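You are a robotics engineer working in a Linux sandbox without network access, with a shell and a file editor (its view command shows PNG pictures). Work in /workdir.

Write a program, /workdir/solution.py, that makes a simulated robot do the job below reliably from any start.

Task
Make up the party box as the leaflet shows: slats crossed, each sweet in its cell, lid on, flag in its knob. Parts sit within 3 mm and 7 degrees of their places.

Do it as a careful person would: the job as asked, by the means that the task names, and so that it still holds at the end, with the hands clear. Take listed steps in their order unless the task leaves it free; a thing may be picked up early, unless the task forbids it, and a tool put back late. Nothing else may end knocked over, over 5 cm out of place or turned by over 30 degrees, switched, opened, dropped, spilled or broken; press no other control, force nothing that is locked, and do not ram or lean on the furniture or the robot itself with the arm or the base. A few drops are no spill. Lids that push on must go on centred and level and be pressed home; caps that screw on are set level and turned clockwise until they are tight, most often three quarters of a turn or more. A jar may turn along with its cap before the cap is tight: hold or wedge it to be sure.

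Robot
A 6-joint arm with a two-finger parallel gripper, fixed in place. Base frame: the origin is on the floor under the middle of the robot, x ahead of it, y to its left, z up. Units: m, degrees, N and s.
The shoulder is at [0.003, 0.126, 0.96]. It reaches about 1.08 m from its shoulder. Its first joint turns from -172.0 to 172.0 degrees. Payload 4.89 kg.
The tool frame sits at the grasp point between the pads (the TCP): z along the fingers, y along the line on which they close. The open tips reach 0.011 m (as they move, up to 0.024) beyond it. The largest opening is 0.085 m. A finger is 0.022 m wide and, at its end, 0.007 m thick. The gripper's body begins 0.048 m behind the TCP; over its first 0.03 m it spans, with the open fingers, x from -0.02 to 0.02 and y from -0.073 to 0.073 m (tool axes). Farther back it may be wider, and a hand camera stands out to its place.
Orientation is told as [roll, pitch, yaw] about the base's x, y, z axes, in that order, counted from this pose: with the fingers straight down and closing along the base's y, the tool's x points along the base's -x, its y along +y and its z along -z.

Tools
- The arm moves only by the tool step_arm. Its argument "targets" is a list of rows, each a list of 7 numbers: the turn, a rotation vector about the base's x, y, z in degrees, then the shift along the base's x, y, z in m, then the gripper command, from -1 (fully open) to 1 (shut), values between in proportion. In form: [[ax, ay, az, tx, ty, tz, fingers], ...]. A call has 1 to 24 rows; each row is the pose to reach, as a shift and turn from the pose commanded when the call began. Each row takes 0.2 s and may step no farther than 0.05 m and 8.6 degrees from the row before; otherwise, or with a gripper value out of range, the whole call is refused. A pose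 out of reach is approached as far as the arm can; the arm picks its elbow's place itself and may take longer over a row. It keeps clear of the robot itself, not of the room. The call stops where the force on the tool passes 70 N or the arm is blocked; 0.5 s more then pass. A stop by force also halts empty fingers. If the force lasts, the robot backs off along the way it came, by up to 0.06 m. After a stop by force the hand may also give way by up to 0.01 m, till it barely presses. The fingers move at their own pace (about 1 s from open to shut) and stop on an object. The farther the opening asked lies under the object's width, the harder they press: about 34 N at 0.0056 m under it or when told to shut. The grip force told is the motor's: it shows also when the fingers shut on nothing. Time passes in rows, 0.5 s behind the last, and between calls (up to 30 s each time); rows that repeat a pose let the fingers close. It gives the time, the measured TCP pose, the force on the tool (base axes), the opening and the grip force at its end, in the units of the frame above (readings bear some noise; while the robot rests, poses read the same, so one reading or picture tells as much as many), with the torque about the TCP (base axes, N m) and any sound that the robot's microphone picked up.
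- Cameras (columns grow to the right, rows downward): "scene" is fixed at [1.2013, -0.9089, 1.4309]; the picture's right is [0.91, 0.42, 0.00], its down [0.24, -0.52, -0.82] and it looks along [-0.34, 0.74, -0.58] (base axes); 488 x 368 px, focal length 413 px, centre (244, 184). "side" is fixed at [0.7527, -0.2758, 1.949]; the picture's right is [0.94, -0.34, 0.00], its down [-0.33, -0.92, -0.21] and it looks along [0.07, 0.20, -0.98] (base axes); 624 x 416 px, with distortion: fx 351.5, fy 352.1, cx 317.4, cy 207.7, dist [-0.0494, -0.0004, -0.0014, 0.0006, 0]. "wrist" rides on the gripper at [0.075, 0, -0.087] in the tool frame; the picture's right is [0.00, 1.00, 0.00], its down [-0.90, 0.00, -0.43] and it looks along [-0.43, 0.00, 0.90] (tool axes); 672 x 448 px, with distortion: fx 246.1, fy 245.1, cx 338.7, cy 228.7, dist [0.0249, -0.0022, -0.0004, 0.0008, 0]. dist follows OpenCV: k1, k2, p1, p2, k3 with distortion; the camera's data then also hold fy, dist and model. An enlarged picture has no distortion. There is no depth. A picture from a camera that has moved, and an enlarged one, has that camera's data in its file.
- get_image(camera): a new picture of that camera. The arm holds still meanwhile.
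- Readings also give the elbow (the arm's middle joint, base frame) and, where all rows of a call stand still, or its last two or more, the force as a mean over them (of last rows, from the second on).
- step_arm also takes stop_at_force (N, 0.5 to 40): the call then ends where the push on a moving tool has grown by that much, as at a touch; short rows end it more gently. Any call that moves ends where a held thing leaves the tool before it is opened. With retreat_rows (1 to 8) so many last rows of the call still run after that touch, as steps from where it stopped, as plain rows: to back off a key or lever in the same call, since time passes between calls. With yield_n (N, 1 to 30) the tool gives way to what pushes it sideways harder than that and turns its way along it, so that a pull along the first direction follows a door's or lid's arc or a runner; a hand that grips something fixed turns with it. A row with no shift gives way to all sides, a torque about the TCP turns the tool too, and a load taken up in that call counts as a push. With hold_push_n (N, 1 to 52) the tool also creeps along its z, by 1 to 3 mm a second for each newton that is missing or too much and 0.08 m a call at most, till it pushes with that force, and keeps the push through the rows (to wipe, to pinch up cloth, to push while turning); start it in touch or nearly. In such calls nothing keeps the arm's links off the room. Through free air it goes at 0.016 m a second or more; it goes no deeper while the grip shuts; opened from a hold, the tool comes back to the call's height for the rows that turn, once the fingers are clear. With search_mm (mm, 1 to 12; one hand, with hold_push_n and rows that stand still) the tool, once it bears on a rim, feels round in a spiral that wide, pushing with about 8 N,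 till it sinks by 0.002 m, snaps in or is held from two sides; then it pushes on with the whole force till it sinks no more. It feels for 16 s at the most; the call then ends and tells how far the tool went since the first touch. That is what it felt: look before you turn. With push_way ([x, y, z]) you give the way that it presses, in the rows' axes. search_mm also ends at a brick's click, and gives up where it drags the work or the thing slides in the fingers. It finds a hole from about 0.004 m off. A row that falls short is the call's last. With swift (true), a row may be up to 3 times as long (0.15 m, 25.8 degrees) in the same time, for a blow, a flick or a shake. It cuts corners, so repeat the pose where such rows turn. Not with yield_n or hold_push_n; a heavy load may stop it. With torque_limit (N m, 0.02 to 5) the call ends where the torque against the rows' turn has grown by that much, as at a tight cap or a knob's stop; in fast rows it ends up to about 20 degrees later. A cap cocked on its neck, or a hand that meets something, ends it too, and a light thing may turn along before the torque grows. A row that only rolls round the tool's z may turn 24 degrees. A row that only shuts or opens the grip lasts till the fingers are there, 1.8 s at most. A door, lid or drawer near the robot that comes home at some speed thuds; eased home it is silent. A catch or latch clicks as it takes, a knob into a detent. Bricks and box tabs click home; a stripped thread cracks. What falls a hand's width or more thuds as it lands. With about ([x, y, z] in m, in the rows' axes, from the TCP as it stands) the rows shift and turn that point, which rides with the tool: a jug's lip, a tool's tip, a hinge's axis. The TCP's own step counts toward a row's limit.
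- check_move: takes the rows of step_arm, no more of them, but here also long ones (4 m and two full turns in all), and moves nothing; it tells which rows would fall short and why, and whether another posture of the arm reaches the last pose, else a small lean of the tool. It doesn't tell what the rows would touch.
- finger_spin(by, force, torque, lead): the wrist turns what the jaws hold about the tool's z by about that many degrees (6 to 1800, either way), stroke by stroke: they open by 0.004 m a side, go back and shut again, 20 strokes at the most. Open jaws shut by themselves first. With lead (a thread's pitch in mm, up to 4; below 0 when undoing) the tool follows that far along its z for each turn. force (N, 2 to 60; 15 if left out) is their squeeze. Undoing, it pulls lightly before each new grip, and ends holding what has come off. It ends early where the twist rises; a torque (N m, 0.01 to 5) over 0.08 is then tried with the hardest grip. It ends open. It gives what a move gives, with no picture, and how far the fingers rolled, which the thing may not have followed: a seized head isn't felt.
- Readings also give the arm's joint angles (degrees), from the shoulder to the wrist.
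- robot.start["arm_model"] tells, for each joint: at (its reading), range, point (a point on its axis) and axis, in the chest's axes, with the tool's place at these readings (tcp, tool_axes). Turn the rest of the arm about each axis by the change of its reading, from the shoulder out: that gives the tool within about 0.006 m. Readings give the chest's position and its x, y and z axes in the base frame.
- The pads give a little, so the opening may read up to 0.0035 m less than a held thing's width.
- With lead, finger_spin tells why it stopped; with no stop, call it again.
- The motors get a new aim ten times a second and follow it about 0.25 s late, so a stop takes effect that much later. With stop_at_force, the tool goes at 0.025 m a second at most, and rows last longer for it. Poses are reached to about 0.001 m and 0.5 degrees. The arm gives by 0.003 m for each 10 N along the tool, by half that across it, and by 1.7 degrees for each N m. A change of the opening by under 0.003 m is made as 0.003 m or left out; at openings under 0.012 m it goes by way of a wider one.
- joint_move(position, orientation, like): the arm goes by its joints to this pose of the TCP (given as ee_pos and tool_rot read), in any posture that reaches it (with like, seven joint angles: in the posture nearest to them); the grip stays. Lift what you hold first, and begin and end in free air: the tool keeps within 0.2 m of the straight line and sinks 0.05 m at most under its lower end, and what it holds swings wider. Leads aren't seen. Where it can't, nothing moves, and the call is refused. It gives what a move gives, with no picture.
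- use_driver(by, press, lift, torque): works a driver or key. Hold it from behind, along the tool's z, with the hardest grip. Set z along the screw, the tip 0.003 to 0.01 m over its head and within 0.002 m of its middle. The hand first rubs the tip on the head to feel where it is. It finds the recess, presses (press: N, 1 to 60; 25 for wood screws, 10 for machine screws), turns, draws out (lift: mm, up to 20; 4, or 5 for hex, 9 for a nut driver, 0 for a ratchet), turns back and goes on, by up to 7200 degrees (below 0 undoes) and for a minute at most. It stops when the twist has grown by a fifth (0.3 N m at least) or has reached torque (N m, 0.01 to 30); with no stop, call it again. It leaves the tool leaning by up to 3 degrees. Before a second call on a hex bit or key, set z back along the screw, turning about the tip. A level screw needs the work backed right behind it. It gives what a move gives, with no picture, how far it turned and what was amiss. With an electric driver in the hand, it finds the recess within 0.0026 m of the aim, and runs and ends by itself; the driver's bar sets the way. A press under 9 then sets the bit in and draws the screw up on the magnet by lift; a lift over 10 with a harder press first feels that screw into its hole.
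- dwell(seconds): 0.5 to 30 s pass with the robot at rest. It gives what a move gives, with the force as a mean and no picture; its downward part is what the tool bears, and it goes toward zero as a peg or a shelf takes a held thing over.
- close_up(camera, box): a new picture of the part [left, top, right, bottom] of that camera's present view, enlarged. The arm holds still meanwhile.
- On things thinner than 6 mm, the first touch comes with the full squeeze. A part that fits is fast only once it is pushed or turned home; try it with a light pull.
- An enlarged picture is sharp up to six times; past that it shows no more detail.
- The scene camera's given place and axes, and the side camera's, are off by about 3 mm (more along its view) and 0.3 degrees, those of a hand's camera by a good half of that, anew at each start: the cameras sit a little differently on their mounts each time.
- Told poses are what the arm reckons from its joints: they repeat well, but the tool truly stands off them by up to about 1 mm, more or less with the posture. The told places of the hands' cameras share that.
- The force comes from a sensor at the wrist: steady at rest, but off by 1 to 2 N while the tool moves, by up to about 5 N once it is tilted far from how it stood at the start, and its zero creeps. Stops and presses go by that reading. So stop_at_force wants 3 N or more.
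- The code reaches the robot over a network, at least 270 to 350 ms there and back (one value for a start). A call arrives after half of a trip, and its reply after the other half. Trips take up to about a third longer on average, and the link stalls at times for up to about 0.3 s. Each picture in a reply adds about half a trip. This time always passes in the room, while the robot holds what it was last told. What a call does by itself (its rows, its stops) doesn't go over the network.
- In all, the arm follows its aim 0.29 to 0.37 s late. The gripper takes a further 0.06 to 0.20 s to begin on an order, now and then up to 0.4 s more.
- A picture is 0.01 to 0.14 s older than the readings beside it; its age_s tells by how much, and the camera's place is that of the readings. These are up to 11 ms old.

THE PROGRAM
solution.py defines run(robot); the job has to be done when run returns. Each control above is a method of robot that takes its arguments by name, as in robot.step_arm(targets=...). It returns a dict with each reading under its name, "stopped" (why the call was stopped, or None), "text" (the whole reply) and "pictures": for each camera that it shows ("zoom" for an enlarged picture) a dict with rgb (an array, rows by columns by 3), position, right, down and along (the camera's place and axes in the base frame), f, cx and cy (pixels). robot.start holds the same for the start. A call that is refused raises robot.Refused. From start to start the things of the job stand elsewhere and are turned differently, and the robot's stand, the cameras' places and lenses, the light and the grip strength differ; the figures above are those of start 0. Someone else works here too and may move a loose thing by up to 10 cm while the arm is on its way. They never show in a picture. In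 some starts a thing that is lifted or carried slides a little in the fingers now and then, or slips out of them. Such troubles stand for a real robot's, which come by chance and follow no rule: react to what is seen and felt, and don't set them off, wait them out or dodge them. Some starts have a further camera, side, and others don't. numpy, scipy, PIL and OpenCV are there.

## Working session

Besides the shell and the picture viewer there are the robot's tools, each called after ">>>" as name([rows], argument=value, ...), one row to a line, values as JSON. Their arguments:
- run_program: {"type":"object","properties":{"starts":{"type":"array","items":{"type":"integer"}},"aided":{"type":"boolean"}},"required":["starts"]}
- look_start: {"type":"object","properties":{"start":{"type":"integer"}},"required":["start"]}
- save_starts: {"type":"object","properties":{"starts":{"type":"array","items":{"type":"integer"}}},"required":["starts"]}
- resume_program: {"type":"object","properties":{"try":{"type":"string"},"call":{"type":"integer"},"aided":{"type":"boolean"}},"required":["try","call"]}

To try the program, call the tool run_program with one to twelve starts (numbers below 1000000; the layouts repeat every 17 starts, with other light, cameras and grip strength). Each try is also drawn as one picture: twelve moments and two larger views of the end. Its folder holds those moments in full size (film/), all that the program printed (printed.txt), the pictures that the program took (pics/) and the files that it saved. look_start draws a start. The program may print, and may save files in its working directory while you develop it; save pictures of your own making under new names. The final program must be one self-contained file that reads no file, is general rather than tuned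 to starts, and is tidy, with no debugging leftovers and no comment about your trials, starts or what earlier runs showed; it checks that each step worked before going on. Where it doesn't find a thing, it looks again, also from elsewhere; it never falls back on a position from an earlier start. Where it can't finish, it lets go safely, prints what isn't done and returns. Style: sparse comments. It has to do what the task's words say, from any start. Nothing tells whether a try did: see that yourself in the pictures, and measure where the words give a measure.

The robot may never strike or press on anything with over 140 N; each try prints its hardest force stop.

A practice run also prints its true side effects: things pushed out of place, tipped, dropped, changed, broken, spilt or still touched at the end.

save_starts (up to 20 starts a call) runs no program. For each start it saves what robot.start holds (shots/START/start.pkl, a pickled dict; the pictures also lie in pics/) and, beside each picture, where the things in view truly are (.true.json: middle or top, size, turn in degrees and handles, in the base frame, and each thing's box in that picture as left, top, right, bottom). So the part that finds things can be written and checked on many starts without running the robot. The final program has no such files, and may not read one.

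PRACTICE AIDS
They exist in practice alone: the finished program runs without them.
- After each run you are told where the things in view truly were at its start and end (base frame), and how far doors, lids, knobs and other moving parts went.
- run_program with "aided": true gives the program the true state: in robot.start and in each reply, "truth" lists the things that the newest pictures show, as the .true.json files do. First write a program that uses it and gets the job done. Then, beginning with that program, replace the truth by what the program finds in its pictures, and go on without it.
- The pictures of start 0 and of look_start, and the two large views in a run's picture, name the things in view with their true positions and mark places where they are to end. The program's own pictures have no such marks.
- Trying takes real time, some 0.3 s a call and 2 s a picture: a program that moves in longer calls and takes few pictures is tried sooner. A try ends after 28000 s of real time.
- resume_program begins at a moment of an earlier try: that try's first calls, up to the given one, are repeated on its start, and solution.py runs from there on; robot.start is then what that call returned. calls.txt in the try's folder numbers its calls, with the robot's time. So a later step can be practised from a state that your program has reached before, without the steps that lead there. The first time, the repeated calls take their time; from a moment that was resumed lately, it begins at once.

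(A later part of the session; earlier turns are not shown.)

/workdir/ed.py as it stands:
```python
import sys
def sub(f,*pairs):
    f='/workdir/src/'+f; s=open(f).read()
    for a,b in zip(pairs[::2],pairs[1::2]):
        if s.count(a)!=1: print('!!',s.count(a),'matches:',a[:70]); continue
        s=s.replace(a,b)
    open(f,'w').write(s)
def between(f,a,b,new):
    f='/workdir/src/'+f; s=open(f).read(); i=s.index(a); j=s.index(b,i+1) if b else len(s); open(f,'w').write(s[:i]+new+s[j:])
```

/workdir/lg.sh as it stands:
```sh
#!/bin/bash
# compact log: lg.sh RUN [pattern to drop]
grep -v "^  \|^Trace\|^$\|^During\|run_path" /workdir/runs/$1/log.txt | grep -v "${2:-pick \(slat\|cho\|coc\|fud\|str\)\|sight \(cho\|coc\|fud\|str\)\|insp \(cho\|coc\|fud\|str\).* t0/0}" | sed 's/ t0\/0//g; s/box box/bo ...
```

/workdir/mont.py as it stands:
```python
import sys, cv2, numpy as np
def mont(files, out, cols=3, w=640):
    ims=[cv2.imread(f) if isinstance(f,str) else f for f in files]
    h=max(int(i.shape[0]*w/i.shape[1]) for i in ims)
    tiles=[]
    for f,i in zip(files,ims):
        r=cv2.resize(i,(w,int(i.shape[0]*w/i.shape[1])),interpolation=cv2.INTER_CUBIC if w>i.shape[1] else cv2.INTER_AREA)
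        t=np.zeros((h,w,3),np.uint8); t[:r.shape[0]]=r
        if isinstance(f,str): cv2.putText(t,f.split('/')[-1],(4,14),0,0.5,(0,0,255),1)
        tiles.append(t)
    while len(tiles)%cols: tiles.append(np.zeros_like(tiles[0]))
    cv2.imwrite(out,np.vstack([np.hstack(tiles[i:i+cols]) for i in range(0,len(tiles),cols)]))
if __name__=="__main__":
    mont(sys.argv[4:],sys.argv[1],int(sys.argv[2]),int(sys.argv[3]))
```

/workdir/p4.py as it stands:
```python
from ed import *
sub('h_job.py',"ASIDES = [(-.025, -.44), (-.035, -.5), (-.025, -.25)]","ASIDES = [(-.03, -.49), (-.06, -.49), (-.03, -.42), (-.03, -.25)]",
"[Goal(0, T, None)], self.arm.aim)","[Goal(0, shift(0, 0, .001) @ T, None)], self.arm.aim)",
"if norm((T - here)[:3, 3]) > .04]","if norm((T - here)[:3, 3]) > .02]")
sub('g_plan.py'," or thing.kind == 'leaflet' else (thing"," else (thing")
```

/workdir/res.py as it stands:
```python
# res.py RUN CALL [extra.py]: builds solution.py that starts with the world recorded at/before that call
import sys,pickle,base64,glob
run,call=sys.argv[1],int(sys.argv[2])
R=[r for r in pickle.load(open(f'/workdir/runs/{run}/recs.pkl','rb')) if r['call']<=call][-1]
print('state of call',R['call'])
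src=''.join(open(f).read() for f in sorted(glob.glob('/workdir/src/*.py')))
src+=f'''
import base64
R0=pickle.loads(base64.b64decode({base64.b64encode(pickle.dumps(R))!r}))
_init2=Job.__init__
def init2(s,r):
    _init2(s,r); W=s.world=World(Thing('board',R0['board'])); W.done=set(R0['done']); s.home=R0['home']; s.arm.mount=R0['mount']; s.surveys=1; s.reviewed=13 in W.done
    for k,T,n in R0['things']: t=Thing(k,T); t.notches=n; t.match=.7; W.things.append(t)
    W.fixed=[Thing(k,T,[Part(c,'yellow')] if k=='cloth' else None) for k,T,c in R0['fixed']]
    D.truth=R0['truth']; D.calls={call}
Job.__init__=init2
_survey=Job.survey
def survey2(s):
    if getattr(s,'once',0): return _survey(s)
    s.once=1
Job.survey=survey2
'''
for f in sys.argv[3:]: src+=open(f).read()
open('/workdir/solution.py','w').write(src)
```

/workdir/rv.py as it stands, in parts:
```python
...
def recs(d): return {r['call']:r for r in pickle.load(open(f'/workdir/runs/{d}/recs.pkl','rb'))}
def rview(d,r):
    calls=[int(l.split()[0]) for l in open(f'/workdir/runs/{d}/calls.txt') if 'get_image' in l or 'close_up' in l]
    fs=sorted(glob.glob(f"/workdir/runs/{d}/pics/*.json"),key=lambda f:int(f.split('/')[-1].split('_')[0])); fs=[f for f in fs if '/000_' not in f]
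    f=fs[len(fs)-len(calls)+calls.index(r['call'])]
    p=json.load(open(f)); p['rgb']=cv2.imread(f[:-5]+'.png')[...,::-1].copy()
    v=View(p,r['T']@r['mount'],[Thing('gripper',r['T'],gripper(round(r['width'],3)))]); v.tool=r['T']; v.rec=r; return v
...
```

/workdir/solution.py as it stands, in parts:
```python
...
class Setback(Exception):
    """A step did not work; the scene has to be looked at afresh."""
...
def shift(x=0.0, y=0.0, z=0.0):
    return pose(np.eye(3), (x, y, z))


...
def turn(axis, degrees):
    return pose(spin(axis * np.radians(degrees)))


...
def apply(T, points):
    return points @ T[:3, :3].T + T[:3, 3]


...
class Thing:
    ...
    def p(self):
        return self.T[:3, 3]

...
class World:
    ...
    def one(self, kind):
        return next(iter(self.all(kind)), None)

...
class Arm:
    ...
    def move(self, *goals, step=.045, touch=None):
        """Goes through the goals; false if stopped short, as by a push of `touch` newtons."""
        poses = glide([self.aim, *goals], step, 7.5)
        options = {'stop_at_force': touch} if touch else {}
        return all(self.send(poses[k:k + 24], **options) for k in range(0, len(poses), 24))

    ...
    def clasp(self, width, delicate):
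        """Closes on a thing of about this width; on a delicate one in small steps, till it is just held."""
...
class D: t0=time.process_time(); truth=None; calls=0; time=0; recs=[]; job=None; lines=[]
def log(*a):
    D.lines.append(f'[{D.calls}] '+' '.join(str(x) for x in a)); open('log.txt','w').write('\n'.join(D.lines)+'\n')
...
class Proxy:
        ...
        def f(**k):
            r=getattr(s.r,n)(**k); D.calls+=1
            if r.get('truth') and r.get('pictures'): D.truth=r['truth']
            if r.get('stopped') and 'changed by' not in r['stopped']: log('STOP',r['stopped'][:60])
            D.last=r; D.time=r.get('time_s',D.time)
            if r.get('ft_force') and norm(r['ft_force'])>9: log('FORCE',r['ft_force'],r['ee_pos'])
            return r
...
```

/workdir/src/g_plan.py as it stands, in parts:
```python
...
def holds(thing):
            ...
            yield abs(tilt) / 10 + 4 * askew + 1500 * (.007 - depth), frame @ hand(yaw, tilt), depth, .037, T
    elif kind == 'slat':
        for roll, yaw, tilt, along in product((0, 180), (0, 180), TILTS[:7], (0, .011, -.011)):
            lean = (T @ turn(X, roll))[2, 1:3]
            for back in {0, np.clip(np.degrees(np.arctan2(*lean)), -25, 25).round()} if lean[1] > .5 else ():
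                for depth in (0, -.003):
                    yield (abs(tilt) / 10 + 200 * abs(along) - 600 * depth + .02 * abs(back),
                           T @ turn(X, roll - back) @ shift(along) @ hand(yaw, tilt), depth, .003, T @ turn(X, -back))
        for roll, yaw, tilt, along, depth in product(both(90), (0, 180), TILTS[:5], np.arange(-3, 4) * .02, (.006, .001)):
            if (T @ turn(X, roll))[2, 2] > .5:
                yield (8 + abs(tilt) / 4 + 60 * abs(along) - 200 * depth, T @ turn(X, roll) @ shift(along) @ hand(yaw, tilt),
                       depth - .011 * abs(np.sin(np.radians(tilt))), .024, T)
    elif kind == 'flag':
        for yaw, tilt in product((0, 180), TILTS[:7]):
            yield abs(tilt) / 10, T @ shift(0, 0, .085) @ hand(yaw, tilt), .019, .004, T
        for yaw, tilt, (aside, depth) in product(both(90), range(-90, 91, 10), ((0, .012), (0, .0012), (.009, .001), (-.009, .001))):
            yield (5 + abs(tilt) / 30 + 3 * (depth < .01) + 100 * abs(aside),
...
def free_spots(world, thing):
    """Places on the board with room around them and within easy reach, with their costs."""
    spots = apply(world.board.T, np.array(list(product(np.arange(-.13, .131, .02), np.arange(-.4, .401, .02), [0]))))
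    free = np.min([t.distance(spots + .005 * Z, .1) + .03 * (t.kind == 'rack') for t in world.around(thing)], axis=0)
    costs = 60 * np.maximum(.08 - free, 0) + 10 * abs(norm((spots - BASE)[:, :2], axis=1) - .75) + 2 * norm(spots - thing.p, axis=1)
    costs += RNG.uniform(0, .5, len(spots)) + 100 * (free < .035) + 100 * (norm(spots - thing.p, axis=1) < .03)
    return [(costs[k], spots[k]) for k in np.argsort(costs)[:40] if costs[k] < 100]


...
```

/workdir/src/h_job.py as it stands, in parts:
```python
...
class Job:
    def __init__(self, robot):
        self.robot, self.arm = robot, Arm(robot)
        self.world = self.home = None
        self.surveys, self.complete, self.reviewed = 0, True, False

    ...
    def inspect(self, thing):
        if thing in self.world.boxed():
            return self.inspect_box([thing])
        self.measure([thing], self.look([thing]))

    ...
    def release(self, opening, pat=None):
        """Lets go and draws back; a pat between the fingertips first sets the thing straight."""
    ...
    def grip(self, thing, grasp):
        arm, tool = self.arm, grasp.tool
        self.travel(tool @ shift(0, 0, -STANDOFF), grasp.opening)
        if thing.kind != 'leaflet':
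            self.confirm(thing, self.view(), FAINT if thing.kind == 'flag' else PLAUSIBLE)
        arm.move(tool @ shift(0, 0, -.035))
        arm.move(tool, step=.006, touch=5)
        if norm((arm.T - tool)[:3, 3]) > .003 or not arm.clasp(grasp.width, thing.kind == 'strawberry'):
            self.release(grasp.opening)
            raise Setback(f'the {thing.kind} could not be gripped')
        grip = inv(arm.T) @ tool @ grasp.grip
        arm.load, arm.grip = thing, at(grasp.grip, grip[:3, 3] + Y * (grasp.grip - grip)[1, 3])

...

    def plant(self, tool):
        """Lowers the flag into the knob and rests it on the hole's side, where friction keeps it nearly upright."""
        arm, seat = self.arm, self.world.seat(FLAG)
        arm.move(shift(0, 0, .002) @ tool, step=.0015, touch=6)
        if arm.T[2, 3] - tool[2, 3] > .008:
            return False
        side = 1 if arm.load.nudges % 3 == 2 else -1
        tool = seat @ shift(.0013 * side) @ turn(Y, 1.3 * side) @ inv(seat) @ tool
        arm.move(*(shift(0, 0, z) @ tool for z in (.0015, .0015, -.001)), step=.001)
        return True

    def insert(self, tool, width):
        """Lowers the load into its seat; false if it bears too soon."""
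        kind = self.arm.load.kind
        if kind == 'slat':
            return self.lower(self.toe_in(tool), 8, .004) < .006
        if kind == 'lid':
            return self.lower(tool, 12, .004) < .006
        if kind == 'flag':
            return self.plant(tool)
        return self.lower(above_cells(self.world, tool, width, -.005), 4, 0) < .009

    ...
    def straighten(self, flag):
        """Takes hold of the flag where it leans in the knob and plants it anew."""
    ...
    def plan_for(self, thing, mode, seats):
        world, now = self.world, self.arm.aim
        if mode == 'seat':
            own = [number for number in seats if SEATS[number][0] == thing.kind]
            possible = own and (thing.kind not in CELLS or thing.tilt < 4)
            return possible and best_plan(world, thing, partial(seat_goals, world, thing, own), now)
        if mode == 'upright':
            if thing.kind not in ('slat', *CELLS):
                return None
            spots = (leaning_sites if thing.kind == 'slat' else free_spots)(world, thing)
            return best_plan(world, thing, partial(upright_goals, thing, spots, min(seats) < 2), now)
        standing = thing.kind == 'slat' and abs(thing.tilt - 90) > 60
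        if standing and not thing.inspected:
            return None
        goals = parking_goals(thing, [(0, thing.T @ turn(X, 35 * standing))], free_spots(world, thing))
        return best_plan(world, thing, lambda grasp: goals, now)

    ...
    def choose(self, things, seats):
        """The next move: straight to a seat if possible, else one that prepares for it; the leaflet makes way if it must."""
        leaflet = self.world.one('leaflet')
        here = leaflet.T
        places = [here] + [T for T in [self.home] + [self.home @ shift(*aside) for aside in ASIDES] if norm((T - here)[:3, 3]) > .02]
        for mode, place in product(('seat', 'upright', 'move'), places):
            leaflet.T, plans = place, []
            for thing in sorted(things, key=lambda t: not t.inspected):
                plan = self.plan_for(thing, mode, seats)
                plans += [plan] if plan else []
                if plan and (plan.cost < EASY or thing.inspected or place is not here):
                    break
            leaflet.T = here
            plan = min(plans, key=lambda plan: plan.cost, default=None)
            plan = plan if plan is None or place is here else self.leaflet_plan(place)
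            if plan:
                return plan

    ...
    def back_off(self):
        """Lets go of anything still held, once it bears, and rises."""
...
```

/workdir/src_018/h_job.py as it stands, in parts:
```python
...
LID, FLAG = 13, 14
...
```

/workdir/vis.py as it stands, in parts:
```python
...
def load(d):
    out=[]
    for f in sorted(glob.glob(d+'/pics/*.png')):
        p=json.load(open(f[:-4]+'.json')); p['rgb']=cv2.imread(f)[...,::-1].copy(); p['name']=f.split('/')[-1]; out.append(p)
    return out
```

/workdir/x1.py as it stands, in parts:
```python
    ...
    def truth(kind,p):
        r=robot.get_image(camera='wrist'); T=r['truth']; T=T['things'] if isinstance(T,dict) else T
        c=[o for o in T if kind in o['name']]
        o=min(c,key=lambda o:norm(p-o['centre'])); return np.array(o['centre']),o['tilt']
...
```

```bash
cd /workdir; ./lg.sh 032_start0 "sight \(cho\|coc\)" | head -90
```

```text
[13] survey 17 leaf 0.59 | box 0.87 | lid 0.67 | flag 0.65 | slat 0.77 | slat 0.74 | slat 0.72 T169 | slat 0.71 | choc 0.70 | choc 0.69 | choc 0.68 | choc 0.43 T73 | coco 0.75 | coco 0.71 | 
[21] calib [ 0.8  0.  -1.5] board z 0.7521 box e-0.0,-0.3,0.1 y0.0 m0.84
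[26]  box e-0.5,-0.2,0.3 y0.0 m0.84
[31]  insp slat e-0.3,-0.3,0.4 y0.0 m0.88 n1.6
[31] == slat [0.76  0.165 0.764] T0 -> 0 [ 0.853 -0.13   0.77 ] yaw 0,90 c1.1 t=95
[36]  fing 0.0000 0.0029 28.6
[36]  pick slat e-0.3,-0.3,0.4 y0.0 m0.88 w 0.0029 28.6
[39]  sight slat e-0.1,0.3,-0.2 y0.1 m0.68 d [-0.7 -0.   0.8] -0.1 box e-0.5,-0.2,0.3 y0.0 m0.84
[42]  lower -0.3 [-1.6, 0.9, 6.1]
[49]  box e-0.4,-0.6,-0.0 y0.1 m0.84 slat e-0.4,-0.5,-0.5 y0.1 m0.88 S0
[54]  insp slat e-0.5,-0.5,1.0 y0.1 t180/180 m0.86 n2.2
[54] == slat [0.76  0.244 0.765] T180 -> None [0.915 0.231 0.764] yaw 0,-20 c3.7 t=177
[59]  fing 0.0000 0.0029 29.6
[59]  pick slat e-0.5,-0.5,1.0 y0.1 t180/180 m0.86 w 0.0029 29.6
[62]  sight slat e0.4,-0.2,-0.4 y0.2 t145/145 m0.59 d [-0.4 -0.   1.1] 0.0 box e-0.4,-0.6,-0.0 y0.1 m0.84
[63]  lower -1.2 [2.8, -1.8, 2.7]
[70]  insp slat e0.5,0.2,1.5 y0.0 t100/91 m0.90 n2.0
[70] == slat [0.914 0.225 0.758] T100 -> edge [ 0.618 -0.45   0.756] yaw 160,86 tilt -4,-5 c12.5 t=238
[84] SETBACK in grip the slat could not be gripped ['slat e0.5,0.2,1.5 y0.0 t100/91 m0.90']
[97] survey 17 leaf 0.63 | box 0.84 | lid 0.69 | flag 0.70 | slat 0.91 T92 | slat 0.84 T170 | slat 0.83 | slat 0.82 | choc 0.72 | choc 0.69 | choc 0.64 | choc 0.62 T110 | coco 0.73 | coco 0.
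[102]  box e-0.7,-0.5,0.2 y0.1 m0.84 slat e-0.7,-0.4,-0.3 y0.1 m0.87 S0
[107]  insp slat e-0.2,-0.2,0.5 y0.1 m0.87 n2.4
[107] == slat [0.76  0.205 0.764] T0 -> 1 [ 0.796 -0.13   0.77 ] yaw 0,-90 c1.0 t=340
[112]  fing 0.0000 0.0029 28.9
[112]  pick slat e-0.2,-0.2,0.5 y0.1 m0.87 w 0.0029 28.9
[115]  sight slat e-0.5,-0.9,-0.7 y0.1 m0.61 d [-0.4  0.   0.9] -0.2 box e-0.7,-0.5,0.2 y0.1 m0.84
[118]  lower -0.2 [0.3, -0.6, 1.2]
[125]  box e-1.4,-0.2,-0.2 y0.3 m0.84 slat e-0.4,-0.3,-0.7 y0.3 m0.87 S1
[129]  insp slat e-0.0,-0.5,0.0 y0.1 t180/180 m0.84 n0.7
[129] == slat [0.76  0.284 0.764] T180 -> 2 [ 0.823 -0.102  0.769] yaw 0,0 c0.4 t=395
[134]  fing 0.0000 0.0029 28.4
[134]  pick slat e-0.0,-0.5,0.0 y0.1 t180/180 m0.84 w 0.0029 28.4
[137]  sight slat e0.7,-0.1,-0.9 y0.2 t180/179 m0.56 d [ 0.  -0.   0.7] 0.2 box e-1.4,-0.2,-0.2 y0.3 m0.84
[140]  lower 0.1 [0.3, 0.0, 1.2]
[147]  box e-0.6,0.3,-0.0 y0.2 m0.84 slat e0.3,0.3,-0.5 y0.2 t180/180 m0.85 S2
[152]  insp slat e0.5,-0.7,2.2 y0.2 t90/91 m0.92 n3.1
[152] == slat [0.913 0.221 0.758] T90 -> edge [0.74  0.313 0.756] yaw 161,180 tilt 4,0 c9.0 t=453
[166] SETBACK in grip the slat could not be gripped ['slat e0.5,-0.7,2.2 y0.2 t90/91 m0.92']
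[179] survey 17 leaf 0.59 | box 0.84 | lid 0.71 | flag 0.67 | slat 0.87 T95 | slat 0.81 | slat 0.77 | slat 0.75 | choc 0.75 | choc 0.70 | choc 0.69 | choc 0.56 T105 | coco 0.78 | coco 0.72 |
[184]  box e-0.3,0.2,1.0 y0.4 m0.84 slat e0.6,0.2,0.5 y0.4 t180/180 m0.86 S2 slat e0.7,0.0,0.5 y0.4 m0.80 S1 slat e-0.3,0.4,0.5 y0.4 m0.79 S0
[189]  insp slat e-0.1,-0.2,1.9 y0.0 t90/91 m0.91 n3.2
[189] == slat [0.912 0.222 0.758] T90 -> edge [0.77  0.313 0.756] yaw -19,0 tilt -4,-0 c9.2 t=552
[203] SETBACK in grip the slat could not be gripped ['slat e-0.1,-0.2,1.9 y0.0 t90/91 m0.91']
[215] survey 17 leaf 0.58 | box 0.84 | lid 0.67 | flag 0.72 | slat 0.85 | slat 0.85 T96 | slat 0.79 | slat 0.78 | choc 0.71 | choc 0.70 | choc 0.67 T114 | choc 0.63 | coco 0.76 | coco 0.75 |
[220]  box e-0.5,-0.3,0.6 y0.0 m0.84 slat e0.5,-0.3,0.1 y0.0 t180/180 m0.80 S2 slat e0.5,-0.3,0.1 y0.0 m0.86 S1 slat e-0.5,-0.3,0.1 y0.0 m0.87 S0
[225]  insp slat e0.0,-0.3,1.7 y0.1 t90/91 m0.92 n2.6
[225] == slat [0.912 0.222 0.758] T90 -> edge [0.77  0.313 0.756] yaw -19,0 tilt -4,-0 c9.4 t=647
[239] SETBACK in grip the slat could not be gripped ['slat e0.0,-0.3,1.7 y0.1 t90/91 m0.92']
[250] survey 17 leaf 0.59 | box 0.84 | lid 0.68 | flag 0.65 | slat 0.92 T95 | slat 0.81 | slat 0.78 | slat 0.76 | choc 0.75 | choc 0.69 | choc 0.65 | choc 0.59 T106 | coco 0.75 | coco 0.72 |
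[255]  box e-0.4,0.3,1.4 y0.3 m0.84 slat e0.5,0.3,0.9 y0.3 t180/180 m0.86 S2 slat e-0.4,0.4,0.9 y0.3 m0.83 S0 slat e0.6,0.2,0.9 y0.3 m0.81 S1
[260]  insp slat e0.5,-0.0,2.2 y0.1 t90/91 m0.91 n2.5
[260] == slat [0.913 0.222 0.758] T90 -> edge [0.77  0.313 0.756] yaw -19,0 tilt -4,-0 c9.1 t=739
[274] SETBACK in grip the slat could not be gripped ['slat e0.5,-0.0,2.2 y0.1 t90/91 m0.91']
[285] survey 17 leaf 0.64 | box 0.84 | lid 0.73 | flag 0.69 | slat 0.93 T96 | slat 0.81 | slat 0.79 | slat 0.77 | choc 0.76 | choc 0.71 | choc 0.69 | choc 0.59 T106 | coco 0.72 | coco 0.69 |
[290]  box e-0.2,0.2,0.9 y0.4 m0.84 slat e0.6,0.2,0.4 y0.4 t180/180 m0.86 S2 slat e-0.2,0.4,0.4 y0.4 m0.82 S0 slat e0.8,-0.0,0.4 y0.4 m0.81 S1
[295]  insp slat e0.0,-0.0,2.2 y0.1 t90/91 m0.89 n2.5
[295] == slat [0.912 0.222 0.758] T90 -> edge [0.74  0.313 0.756] yaw -19,0 tilt -4,-0 c8.8 t=832
[309] SETBACK in grip the slat could not be gripped ['slat e0.0,-0.0,2.2 y0.1 t90/91 m0.89']
[321] survey 17 leaf 0.62 | box 0.84 | lid 0.69 | flag 0.64 | slat 0.89 T95 | slat 0.79 | slat 0.77 | slat 0.77 | choc 0.73 | choc 0.69 | choc 0.64 | choc 0.60 T107 | coco 0.74 | coco 0.70 |
[326]  box e-0.4,0.0,0.9 y0.4 m0.84 slat e0.4,0.0,0.4 y0.4 t180/180 m0.85 S2 slat e-0.4,0.2,0.4 y0.4 m0.81 S0 slat e0.6,-0.2,0.4 y0.4 m0.81 S1
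[331]  insp slat e0.2,-0.2,1.5 y0.1 t90/91 m0.91 n2.3
[331] == slat [0.912 0.222 0.757] T90 -> edge [0.74  0.313 0.756] yaw -19,0 tilt -4,-0 c8.9 t=923
[345] SETBACK in grip the slat could not be gripped ['slat e0.2,-0.2,1.5 y0.1 t90/91 m0.91']
[357] survey 17 leaf 0.59 | box 0.84 | lid 0.65 | flag 0.64 | slat 0.89 T94 | slat 0.79 | slat 0.79 | slat 0.74 | choc 0.72 | choc 0.71 | choc 0.68 | choc 0.58 T110 | coco 0.77 | coco 0.72 |
[362]  box e-0.4,0.1,1.1 y0.1 m0.84 slat e0.5,0.1,0.6 y0.1 t180/180 m0.86 S2 slat e-0.4,0.2,0.6 y0.1 m0.84 S0 slat e0.6,0.1,0.6 y0.1 m0.84 S1
[367]  insp slat e0.3,-0.0,2.0 y-0.0 t90/91 m0.91 n1.9
[367] == slat [0.912 0.222 0.758] T90 -> edge [0.74  0.313 0.756] yaw -19,0 tilt -4,-0 c8.9 t=1016
[381] SETBACK in grip the slat could not be gripped ['slat e0.3,-0.0,2.0 y-0.0 t90/91 m0.91']
[393] survey 17 leaf 0.55 | box 0.84 | lid 0.69 | flag 0.72 | slat 0.91 T92 | slat 0.82 | slat 0.79 | slat 0.78 | choc 0.72 | choc 0.72 | choc 0.69 | choc 0.66 T111 | coco 0.75 | coco 0.73 |
[398]  box e-0.2,-0.0,0.9 y-0.1 m0.84 slat e0.8,-0.0,0.4 y-0.1 t180/180 m0.85 S2 slat e0.8,0.0,0.4 y-0.1 m0.85 S1 slat e-0.2,-0.1,0.4 y-0.1 m0.87 S0
[403]  insp slat e1.0,-0.0,2.1 y0.1 t90/91 m0.90 n3.0
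[403] == slat [0.913 0.222 0.758] T90 -> edge [0.77  0.313 0.756] yaw -19,0 tilt -4,-0 c9.1 t=1109
[417] SETBACK in grip the slat could not be gripped ['slat e1.0,-0.0,2.1 y0.1 t90/91 m0.90']
[429] survey 17 leaf 0.58 | box 0.84 | lid 0.68 | flag 0.72 | slat 0.93 T97 | slat 0.80 | slat 0.74 | slat 0.73 | choc 0.72 | choc 0.70 | choc 0.66 | choc 0.60 T113 | coco 0.72 | coco 0.70 |
[434]  box e-0.6,0.4,0.9 y0.2 m0.84 slat e0.3,0.4,0.4 y0.2 t180/180 m0.85 S2 slat e0.4,0.3,0.4 y0.2 m0.79 S1 slat e-0.6,0.5,0.4 y0.2 m0.82 S0
[439]  insp slat e-0.7,0.1,2.2 y-0.0 t90/91 m0.91 n2.8
[439] == slat [0.912 0.222 0.758] T90 -> edge [0.77  0.313 0.756] yaw -19,0 tilt -4,-0 c8.9 t=1203
[453] SETBACK in grip the slat could not be gripped ['slat e-0.7,0.1,2.2 y-0.0 t90/91 m0.91']
[453] Traceback (most recent call last):
[453] END [0, 1, 2] t 1230.2 cpu 227
```

```bash
cd /workdir; for s in 3 10 12; do echo == $s; ./lg.sh 032_start$s "fing\|lower\|pick\|sight \(cho\|coc\|fud\|str\|slat\)\|insp \(cho\|coc\|fud\|str\|slat\).* t0/0\|box .*off\([0-9]\|1[012]\):" 170| tail -22; done
```

```text
== 3
[77] == slat [0.76  0.285 0.765] T180 -> 2 [ 0.825 -0.102  0.77 ] yaw 0,0 c0.6 t=208
[100]  insp slat e0.3,-0.1,0.9 y0.1 t180/180 m0.88 n2.8
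[100] == slat [0.76  0.245 0.765] T180 -> 3 [ 0.826 -0.158  0.77 ] yaw 0,-0 c0.4 t=265
[123] == chocolate [0.68  0.025 0.77 ] T0 -> 4 [ 0.883 -0.074  0.798] yaw 85,90 c1.6 t=320
[147] == chocolate [ 0.76  -0.262  0.77 ] T0 -> 5 [ 0.883 -0.186  0.798] yaw 65,90 c1.7 t=374
[171] == chocolate [0.891 0.018 0.77 ] T0 -> 7 [ 0.771 -0.186  0.798] yaw 105,90 c1.7 t=425
[195] == chocolate [0.749 0.349 0.758] T0 -> 6 [ 0.771 -0.074  0.798] yaw 105,90 c1.6 t=479
[219] == coconut [0.75  0.025 0.77 ] T0 -> 8 [ 0.883 -0.13   0.798] yaw -25,0 c1.4 t=532
[243] == coconut [0.969 0.053 0.758] T0 -> 9 [ 0.771 -0.13   0.799] yaw 5,0 tilt 4,4 c1.2 t=587
[267] == strawberry [0.75  0.095 0.769] T0 -> 10 [ 0.828 -0.129  0.798] yaw 20,0 c0.9 t=639
[293] == fudge [0.647 0.107 0.77 ] T0 -> 11 [ 0.827 -0.074  0.798] yaw 100,90 c1.0 t=694
[317] == fudge [0.82  0.025 0.77 ] T0 -> 12 [ 0.828 -0.186  0.798] yaw 115,90 c1.0 t=746
[345]  insp lid e-0.2,-0.3,0.9 y0.2 m0.59 
[345] == lid [ 0.834 -0.464  0.752] T0 -> 13 [ 0.828 -0.13   0.759] yaw -11,15 c-3.2 t=809
[353]  sight lid e-0.1,0.3,-0.6 y0.1 m0.71 d [ 0.  -0.1  0.4] -0.4 box e-0.5,0.5,1.2 y0.1 m0.90
[362]  box e-0.3,0.6,1.2 y-0.3 m0.90 lid e-0.3,-0.4,0.4 y-0.3 m0.76 off13:0.0,-0.0,-0.8 TRUE 0.0,1.0,0.0
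[367]  insp flag e-0.2,-0.4,0.7 y-0.3 t7/7 m0.89 
[367] == flag [ 0.71  -0.289  0.753] T7 -> 14 [ 0.828 -0.129  0.808] yaw 90,90 tilt 7,0 c0.7 t=860
[375]  sight flag e0.3,-0.0,0.2 y-0.0 m0.53 d [ 0.   0.  -0.1] -0.0 lid e-0.5,-0.3,0.4 y-0.2 m0.57
[378]  plant True [-0.5, 0.6, 2.9]
[385]  box e-0.8,-0.4,1.2 y-0.2 m0.90 flag e0.1,0.2,0.7 y0.1 t2/2 m0.92 off14:0.0,-0.2,-0.4 TRUE 0.0,-2.0,0.0
[386] END [0, 1, 2, 3, 4, 5, 6, 7, 8, 9, 10, 11, 12, 13, 14] t 908.0 cpu 58
== 10
[193] == chocolate [ 0.918 -0.167  0.758] T0 -> 7 [ 0.719 -0.234  0.798] yaw -180,-180 c1.5 t=496
[217] == chocolate [ 0.84 -0.43  0.77] T0 -> 6 [ 0.72  -0.122  0.798] yaw -140,-180 c1.9 t=548
[240] == coconut [0.616 0.029 0.77 ] T0 -> 9 [ 0.72  -0.178  0.798] yaw -160,-180 c0.9 t=600
[264] == coconut [ 0.918 -0.01   0.757] T0 -> 8 [ 0.832 -0.178  0.798] yaw -0,0 c1.5 t=652
[289] == strawberry [0.742 0.288 0.757] T0 -> 10 [ 0.776 -0.178  0.798] yaw 80,90 c1.1 t=711
[294] STOP stopped in row 1: the held thing left the tool; the commande
[317] == fudge [0.698 0.074 0.77 ] T0 -> 11 [ 0.776 -0.122  0.797] yaw 85,90 c0.8 t=772
[341] == fudge [ 0.723 -0.037  0.77 ] T0 -> 12 [ 0.776 -0.234  0.797] yaw 85,90 c0.8 t=823
[370]  insp lid e-0.0,-0.3,0.9 y-0.2 m0.67 
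[370] == lid [ 0.654 -0.542  0.752] T0 -> 13 [ 0.776 -0.178  0.758] yaw -66,-105 c-3.1 t=889
[378]  sight lid e-0.1,0.5,0.2 y-0.5 t1/0 m0.74 d [ 0.  -0.   0.4] -0.6 box e0.2,-0.2,1.0 y-0.1 m0.88
[387]  box e0.2,-0.9,1.0 y0.4 m0.88 lid e0.2,0.1,0.1 y0.4 m0.76 off13:0.0,-0.0,-0.9 TRUE 0.0,-1.0,0.0
[392]  insp flag e0.1,-0.4,0.6 y-0.2 t7/7 m0.88 
[392] == flag [ 0.66  -0.339  0.752] T7 -> 14 [ 0.776 -0.179  0.807] yaw -90,-90 tilt -7,0 c0.7 t=942
[400]  sight flag e0.7,-0.4,0.4 y0.2 m0.53 d [ 0.  -0.   0.5] -0.1 lid e0.4,0.3,0.1 y0.3 m0.60
[403]  plant True [-0.6, 2.2, 0.4]
[410]  box e0.1,-1.7,1.0 y-0.1 m0.88 flag e-0.3,-0.6,0.4 y0.4 t5/5 m0.87 off14:0.0,0.3,-0.4 TRUE -3.0,-2.0,0.0
[410] == straighten T4.8
[416]  sight flag e-0.2,-0.7,0.5 y0.1 t5/5 m0.58 d [-0.5  0.1 -0.1] -0.2 box e0.1,-1.7,1.0 y-0.1 m0.88
[418]  plant True [-0.4, 3.0, 0.3]
[425]  box e0.0,-2.0,1.0 y-0.2 m0.88 flag e-0.1,-0.4,0.7 y-0.1 t2/2 m0.90 off14:-0.3,-0.1,-0.3 TRUE 0.0,-3.0,0.0
[426] END [0, 1, 2, 3, 4, 5, 6, 7, 8, 9, 10, 11, 12, 13, 14] t 1024.4 cpu 70
== 12
[330] == coconut [ 0.754 -0.188  0.77 ] T0 -> 8 [ 0.984 -0.131  0.799] yaw -20,-0 tilt 8,8 c2.0 t=804
[353] == strawberry [0.85  0.095 0.77 ] T0 -> 10 [ 0.928 -0.131  0.798] yaw 65,90 c0.9 t=854
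[358] STOP stopped in row 1: the held thing left the tool; the commande
[381] == fudge [0.748 0.102 0.77 ] T0 -> 11 [ 0.928 -0.075  0.798] yaw 105,90 c0.9 t=911
[405] == fudge [0.92  0.025 0.77 ] T0 -> 12 [ 0.928 -0.187  0.798] yaw 100,90 c0.8 t=962
[432]  insp lid e-0.3,-0.7,1.5 y0.0 m0.63 
[432] == lid [ 0.85  -0.451  0.753] T0 -> 13 [ 0.928 -0.131  0.759] yaw 15,15 tilt 8,8 c-2.5 t=1021
[440]  sight lid e-0.7,-0.7,0.4 y0.0 m0.72 d [-0.5  0.1  0.7] -0.1 box e-0.2,-0.0,1.4 y-0.0 m0.90
[449]  box e0.5,0.0,1.4 y-0.5 m0.90 lid e0.6,0.0,0.7 y-0.5 m0.72 off13:0.0,0.0,-0.8 TRUE 0.0,0.0,0.0
[454]  insp flag e0.4,-0.6,0.6 y-0.1 t7/7 m0.86 
[454] == flag [ 0.81  -0.289  0.752] T7 -> 14 [ 0.929 -0.131  0.808] yaw -90,-90 tilt -7,0 c0.5 t=1072
[462]  sight flag e0.4,-0.4,-0.3 y-0.4 m0.48 d [-0.   0.   0.7] -0.1 lid e0.9,0.5,0.7 y-0.5 m0.50
[465]  plant True [-0.2, 0.5, 0.4]
[472]  box e1.1,-0.4,1.4 y-0.4 m0.90 flag e0.4,-0.4,0.9 y0.2 t5/5 m0.88 off14:-0.3,-0.7,-0.3 TRUE -1.0,3.0,0.0
[472] == straighten T5.3
[478]  sight flag e0.3,-0.7,0.8 y0.1 t5/5 m0.46 d [-0.5  0.   0.1] -0.2 box e1.1,-0.4,1.4 y-0.4 m0.90
[480]  plant True [-0.1, 1.4, 0.3]
[487]  box e1.6,-1.5,1.4 y-0.1 m0.90 flag e0.2,0.3,1.2 y-0.3 t2/2 m0.88 off14:0.0,0.0,-0.3 TRUE 1.0,-3.0,0.0
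[492]  insp leafl e-3.2,1.8,1.2 y1.3 m0.44 
[492] == leaflet [ 0.577 -0.621  0.741] T0 -> None [ 0.608 -0.131  0.743] yaw -89,-90 c0.2 t=1163
[506]  insp leafl e-2.7,4.7,1.0 y2.7 m0.42 
[507] END [0, 1, 2, 3, 4, 5, 6, 7, 8, 9, 10, 11, 12, 13, 14] t 1196.0 cpu 93
```

```bash
cd /workdir; ls runs/032_start0/pics | sed -n 15,32p; grep -n "" runs/032_start0/calls.txt | sed -n 70,86p | cut -c1-260; cat rv.py
```

```text
012_wrist.json
012_wrist.png
016_wrist.json
016_wrist.png
019_wrist.json
019_wrist.png
020_zoom.json
020_zoom.png
022_wrist.json
022_wrist.png
026_wrist.json
026_wrist.png
028_wrist.json
028_wrist.png
033_wrist.json
033_wrist.png
036_wrist.json
036_wrist.png
70:70 238.4 s get_image
71:71 248.1 s step_arm
72:72 248.5 s get_image
73:73 250.0 s step_arm
74:74 252.4 s step_arm
75:75 254.0 s step_arm
76:76 255.7 s step_arm
77:77 257.1 s step_arm
78:78 258.5 s step_arm
79:79 259.9 s step_arm
80:80 261.4 s step_arm
81:81 262.8 s step_arm
82:82 264.2 s step_arm
83:83 265.9 s step_arm
84:84 267.9 s step_arm
85:85 269.7 s step_arm
86:86 275.8 s step_arm
# recorded runs made with the dev harness
from dv import *
def recs(d): return {r['call']:r for r in pickle.load(open(f'/workdir/runs/{d}/recs.pkl','rb'))}
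def rview(d,r):
    calls=[int(l.split()[0]) for l in open(f'/workdir/runs/{d}/calls.txt') if 'get_image' in l or 'close_up' in l]
    fs=sorted(glob.glob(f"/workdir/runs/{d}/pics/*.json"),key=lambda f:int(f.split('/')[-1].split('_')[0])); fs=[f for f in fs if '/000_' not in f]
    f=fs[len(fs)-len(calls)+calls.index(r['call'])]
    p=json.load(open(f)); p['rgb']=cv2.imread(f[:-5]+'.png')[...,::-1].copy()
    v=View(p,r['T']@r['mount'],[Thing('gripper',r['T'],gripper(round(r['width'],3)))]); v.tool=r['T']; v.rec=r; return v
def rworld(r):
    W=World(Thing('board',r['board']))
    for k,T,n in r['things']: t=Thing(k,T); t.notches=n; W.things.append(t)
    W.fixed=[Thing(k,T,[Part(c,'yellow')] if k=='cloth' else None) for k,T,c in r['fixed']]
    return W
```

```bash
cd /workdir; cat dv.py | head -60; cat > t20.py <<'EOF'
from rv import *
d='032_start0'; R=recs(d)
ims=[]
for c in (68,70,72,152):
    v=rview(d,R[c]); ims.append(v.rgb[...,::-1])
    print(c,[ (o['centre'],o.get('tilt'),o['yaw']) for o in R[c]['truth'] if 'slat' in o['name']] if isinstance(R[c]['truth'],list) else R[c]['truth'].keys())
cv2.imwrite('v/a.png',np.vstack([np.hstack(ims[:2]),np.hstack(ims[2:])]))
EOF
python t20.py
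```

```text
# dev helpers: load the sources and recorded pictures
import pickle,glob,json,sys,time
src=''.join(open(f).read() for f in sorted(glob.glob('/workdir/src/[a-y]_*.py')))
exec(compile(src,'core','exec'))
from mont import mont
np.set_printoptions(precision=4,suppress=True,linewidth=200)
Bs={0:(.825,-.13),1:(.825,-.18),2:(.875,-.23),3:(.825,-.13),4:(.825,-.23),5:(.775,-.23),6:(.875,-.18),7:(.875,-.13),8:(.875,-.23),9:(.875,-.13),10:(.775,-.18),11:(.925,-.13),12:(.925,-.13),13:(.925,-.08),14:(.875,-.18),15:(.825,-.28),16:(.875,-.23)}
def shots(d): return pickle.load(open(f'/workdir/runs/{d}/shots.pkl','rb'))
def oldview(s,mount=None):
    T=pose(s['R'],s['p']); v=View(s,T@(MOUNT if mount is None else mount),[Thing('gripper',T,gripper(round(s['w'],4)))]); v.tool=T; v.tag=s['tag']; v.truth=s.get('truth'); return v
KEY={'slat':'slat','chocolate':'chocolate','coconut':'coconut','strawberry':'strawberry','fudge':'fudge','lid':'lid','flag':'flag','leaflet':'leaflet','box':'box'}
OFF={'lid':.0335,'flag':.0425,'box':.016,'leaflet':.133}
def truths(T):
    out=[]
    for t in (T['things'] if isinstance(T,dict) else T or []):
        k=[k for k in KEY if k in t['name']]
        if not k or 'yaw' not in t: continue
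        k=k[0]; M=at(turn(Z,0 if k=='leaflet' else t['yaw'])@turn(X,t.get('tilt',0)),t['centre'])@shift(0,0,-OFF.get(k,0))
        th=Thing(k,M); th.true_tilt=t.get('tilt',0); th.centre=np.array(t['centre']); out.append(th)
    return out
def layout(n):
    out=[]
    for f in glob.glob(f'/workdir/shots/{n%17}/pics/*.true.json'):
        for t in truths(json.load(open(f))):
            if not any(o.kind==t.kind and norm(o.p-t.p)<.003 for o in out): out.append(t)
    return out
def draw(v,things,scale=1,col=(255,0,255)):
    im=cv2.resize(v.rgb[...,::-1].copy(),None,fx=scale,fy=scale,interpolation=cv2.INTER_CUBIC)
    for t in things:
        eye=apply(inv(t.T),v.eye)
        for part in t.parts:
            P,N=part.outline(eye,3/v.f[0]/scale)
            for q in (v.project(apply(t.T,P))+.5)*scale-.5:
                if abs(q).max()<1e4: cv2.circle(im,(int(round(q[0])),int(round(q[1]))),1 if scale>1 else 0,col,-1)
    return im
def mount_of(d):
    S=[s for s in shots(d) if s['tag']=='fb']
    if not S: return MOUNT,0
    v=oldview(S[0]); return calibrated(v,v.tool)
def delta(T,T0): return np.r_[(T[:3,3]-T0[:3,3])*1000,np.degrees(cv2.Rodrigues((T@inv(T0))[:3,:3])[0].T[0])].round(2)
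def scene_of(d):
    p=json.load(open(f'/workdir/{d}/pics/000_scene.json')); p['rgb']=cv2.imread(f'/workdir/{d}/pics/000_scene.png')[...,::-1].copy(); return View(p)
def compare(W,L,n):
    L=[t for t in L if t.kind!='box']+[Thing('box',shift(*Bs[n%17],.752))]
    for t in W.things:
        c=[o for o in L if o.kind==t.kind]
        o=min(c,key=lambda o:norm(o.p-t.p)) if c else t
        print(f'{t.kind[:5]} {((t.p-o.p)*1000).round(0)} tilt {t.tilt:.0f}/{getattr(o,"true_tilt",0)} m {t.match:.2f}',end=' | ')
    print()
COLS={n:c[len(c)//2] for n,*c in SHADES[::-1]}; COLS.update(white=(255,255,255),fudge=(255,120,0),dark=(110,0,110),yellow=(255,255,0),red=(255,0,0),blue=(0,0,255),orange=(0,255,255))
def cls(v): return np.clip(sum(v.map((n,))[...,None]*np.array(c[::-1]) for n,c in COLS.items()),0,255).astype(np.uint8)
def crop(v,im,p,size=.035,out=110):
    q=v.project(p); h=int(size*v.f[0]/norm(p-v.eye)*1.1)+2
    if not(0<=q[0]<672 and 0<=q[1]<448): return np.zeros((out,out,3),np.uint8)
    return cv2.resize(cv2.getRectSubPix(im,(2*h,2*h),tuple(map(float,q))),(out,out),interpolation=cv2.INTER_CUBIC)Traceback (most recent call last):
  File "/workdir/t20.py", line 5, in <module>
    v=rview(d,R[c]); ims.append(v.rgb[...,::-1])
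              ~^^^
KeyError: 68
```

```bash
cd /workdir; sed -i 's/(68,70,72,152)/(62,70,72,152)/' t20.py; python t20.py
```

```text
62 [([0.853, -0.129, 0.77], 0, -90.0), ([0.76, 0.205, 0.764], 0, 180.0), ([0.916, 0.231, 0.816], 145, 160.0), ([0.76, 0.285, 0.764], 180, 180.0)]
70 [([0.853, -0.129, 0.77], 0, -90.0), ([0.76, 0.205, 0.764], 0, 180.0), ([0.913, 0.225, 0.756], 91, 159.0), ([0.76, 0.285, 0.764], 180, 180.0)]
72 [([0.853, -0.129, 0.77], 0, -90.0), ([0.76, 0.205, 0.764], 0, 180.0), ([0.913, 0.225, 0.756], 91, 159.0), ([0.76, 0.285, 0.764], 180, 180.0)]
152 [([0.853, -0.13, 0.77], 0, -90.0), ([0.796, -0.13, 0.77], 0, 90.0), ([0.912, 0.222, 0.756], 91, 161.0), ([0.824, -0.102, 0.77], 180, -180.0)]
```

View /workdir/v/a.png

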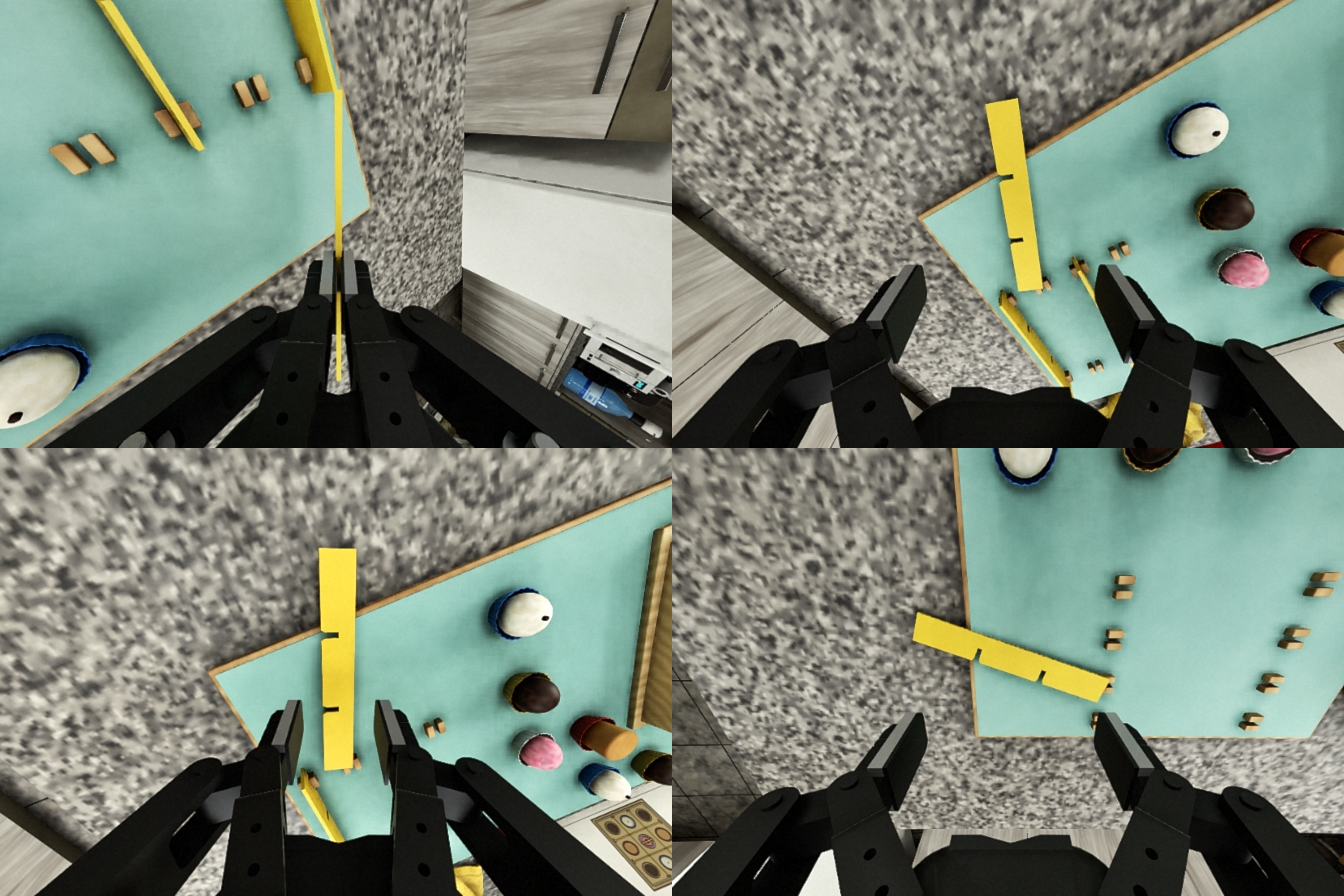

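```bash
cd /workdir; cat > /tmp/e.py <<'EOF'
import sys; sys.path.insert(0,'/workdir')
from ed import *
sub('g_plan.py',
"np.arange(-3, 4) * .02, (.006, .001))","np.arange(-3, 4) * .02, (.006, .0035, .001))",
"60 * np.maximum(.08 - free, 0)","60 * np.maximum(.055 + thing.radius - free, 0)")
sub('h_job.py',
"self.surveys, self.complete, self.reviewed = 0, True, False","self.surveys, self.misses, self.complete, self.reviewed = 0, 0, True, False",
"""        arm.move(tool, step=.006, touch=5)
        if norm((arm.T - tool)[:3, 3]) > .003 or not arm.clasp(grasp.width, thing.kind == 'strawberry'):
            self.release(grasp.opening)
            raise Setback(f'the {thing.kind} could not be gripped')
""","""        deeper = .002 * (self.misses % 3)
        arm.move(shift(0, 0, -deeper) @ tool, step=.006, touch=5)
        if norm((arm.T - tool)[:3, 3]) > .003 + deeper or not arm.clasp(grasp.width, thing.kind == 'strawberry'):
            self.misses += 1
            self.release(grasp.opening)
            raise Setback(f'the {thing.kind} could not be gripped')
        self.misses = 0
""",
"""        standing = thing.kind == 'slat' and abs(thing.tilt - 90) > 60
        if standing and not thing.inspected:
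            return None
""","""        standing = thing.kind == 'slat' and abs(thing.tilt - 90) > 60
""",
"""            leaflet.T, plans = place, []
""","""            if mode == 'move' and any(thing.kind == 'slat' and not thing.inspected for thing in things):
                break
            leaflet.T, plans = place, []
""")
between('h_job.py','    def plant(','    def insert(','''    def plant(self, tool):
        """Lowers the flag into the knob, draws the lid a little one way with it and rests it on the hole's other side,
        where friction keeps it nearly upright."""
        arm, seat = self.arm, self.world.seat(FLAG)
        arm.move(shift(0, 0, .002) @ tool, step=.0015, touch=6)
        if arm.T[2, 3] - tool[2, 3] > .008:
            return False
        side = 1 if arm.load.nudges % 2 else -1
        arm.move(*(seat @ shift(x * side, 0, z) @ turn(Y, lean * side) @ inv(seat) @ tool for x, z, lean in (
            (-.0018, .0015, 0), (-.0018, .0015, 0), (-.0018, .0015, 0), (0, .0015, 1.3), (0, .0015, 1.3), (0, -.001, 1.3))), step=.001)
        return True

''')
EOF
python /tmp/e.py; grep -n "flag\|lid" runs/032_start3/log.txt | tail -8 | cut -c1-100
cat > x5.py <<'EOF'

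def run(robot):
    J=Job(Proxy(robot)); A=J.arm; W=J.world; f=W.one('flag')
    def tr():
        T=D.truth['things'] if isinstance(D.truth,dict) else D.truth
        g=lambda n:np.array([o for o in T if n in o['name']][0]['centre'][:2])*1000
        return [o['tilt'] for o in T if 'flag' in o['name']], (g('lid')-g('box')).round(), (g('flag')-g('box')).round()
    J.inspect(f); L0=W.one('lid').p.copy()
    for k in range(16):
        try:
            J.straighten(f); E=inv(W.seat(14))@f.T
            log('RES',f.nudges%2,'tip',(E[:2,3]*1000).round(1),'lean',np.degrees(E[:2,2]).round(1),'mid',(apply(E,f.middle)[:2]*1000).round(1),'lid',((W.one("lid").p-L0)*1000).round(1)[:2],*tr())
        except Setback: J.back_off(); f.T=W.seat(14); J.inspect(f)
    pickle.dump(D.recs,open('recs.pkl','wb'))
EOF
python res.py 032_start3 385 x5.py; python -c "import runpy; runpy.run_path('solution.py')"
```

```text
109:[350]  pick lid e-0.2,-0.3,0.9 y0.2 t0/0 m0.59 w 0.0232 17.0
110:[353]  sight lid e-0.1,0.3,-0.6 y0.1 t0/0 m0.71 d [ 0.  -0.1  0.4] -0.4 box e-0.5,0.5,1.2 y0.1 t
112:[362]  box box e-0.3,0.6,1.2 y-0.3 t0/0 m0.90 lid e-0.3,-0.4,0.4 y-0.3 t0/0 m0.76 off13:0.0,-0.0
113:[367]  insp flag e-0.2,-0.4,0.7 y-0.3 t7/7 m0.89 
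114:[367] == flag [ 0.71  -0.289  0.753] T7 -> 14 [ 0.828 -0.129  0.808] yaw 90,90 tilt 7,0 w0.004 c
116:[372]  pick flag e-0.2,-0.4,0.7 y-0.3 t7/7 m0.89 w 0.0043 33.1
117:[375]  sight flag e0.3,-0.0,0.2 y-0.0 t0/0 m0.53 d [ 0.   0.  -0.1] -0.0 lid e-0.5,-0.3,0.4 y-0.
119:[385]  box box e-0.8,-0.4,1.2 y-0.2 t0/0 m0.90 flag e0.1,0.2,0.7 y0.1 t2/2 m0.92 off14:0.0,-0.2,
state of call 385
```

>>> resume_program(try="032_start3", call=385, aided=true)

```text
start 3: the program ran to its end; ended at 1482 s after 243 calls; force stops 0; side effects: none; picture: runs/033_start3/film.png
truly, at the start (base frame, m): divider slat middle [0.76, 0.165, 0.764], turned 180.0 degrees; divider slat middle [0.76, 0.205, 0.764], turned 180.0 degrees; divider slat middle [0.76, 0.245, 0.764], turned 180.0 degrees; divider slat middle [0.76, 0.285, 0.764], turned 180.0 degrees; chocolate sweet middle [0.76, -0.262, 0.769], turned -98.0 degrees; chocolate sweet middle [0.749, 0.349, 0.757], turned 173.0 degrees; chocolate sweet middle [0.68, 0.025, 0.769], turned 90.0 degrees; chocolate sweet middle [0.891, 0.018, 0.769], turned -48.0 degrees; coconut sweet middle [0.97, 0.053, 0.757], turned 156.0 degrees; coconut sweet middle [0.75, 0.025, 0.769], turned 90.0 degrees; peanut fudge middle [0.82, 0.025, 0.768], turned 90.0 degrees; peanut fudge middle [0.647, 0.107, 0.768], turned 126.0 degrees; strawberry sweet middle [0.75, 0.095, 0.769], turned 90.0 degrees; window lid middle [0.834, -0.464, 0.785], turned 64.0 degrees; little flag middle [0.71, -0.293, 0.794], turned 90.0 degrees; sweets leaflet middle [0.51, -0.13, 0.873], turned 90.0 degrees
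truly, at the end (base frame, m): divider slat middle [0.856, -0.13, 0.77], turned -90.0 degrees; divider slat middle [0.799, -0.13, 0.77], turned 90.0 degrees; divider slat middle [0.828, -0.158, 0.77], turned -180.0 degrees; divider slat middle [0.828, -0.101, 0.77], turned -180.0 degrees; chocolate sweet middle [0.884, -0.186, 0.775], turned -78.0 degrees; chocolate sweet middle [0.771, -0.074, 0.775], turned 156.0 degrees; chocolate sweet middle [0.884, -0.073, 0.775], turned 97.0 degrees; chocolate sweet middle [0.771, -0.186, 0.775], turned -56.0 degrees; coconut sweet middle [0.773, -0.13, 0.775], turned 145.0 degrees; coconut sweet middle [0.884, -0.129, 0.775], turned 118.0 degrees; peanut fudge middle [0.828, -0.186, 0.774], turned 65.0 degrees; peanut fudge middle [0.828, -0.073, 0.774], turned 118.0 degrees; strawberry sweet middle [0.828, -0.13, 0.775], turned 71.0 degrees; window lid middle [0.829, -0.129, 0.791], turned 90.0 degrees; little flag middle [0.829, -0.131, 0.849], turned 90.0 degrees; sweets box middle [0.828, -0.13, 0.768], turned 90.0 degrees
```

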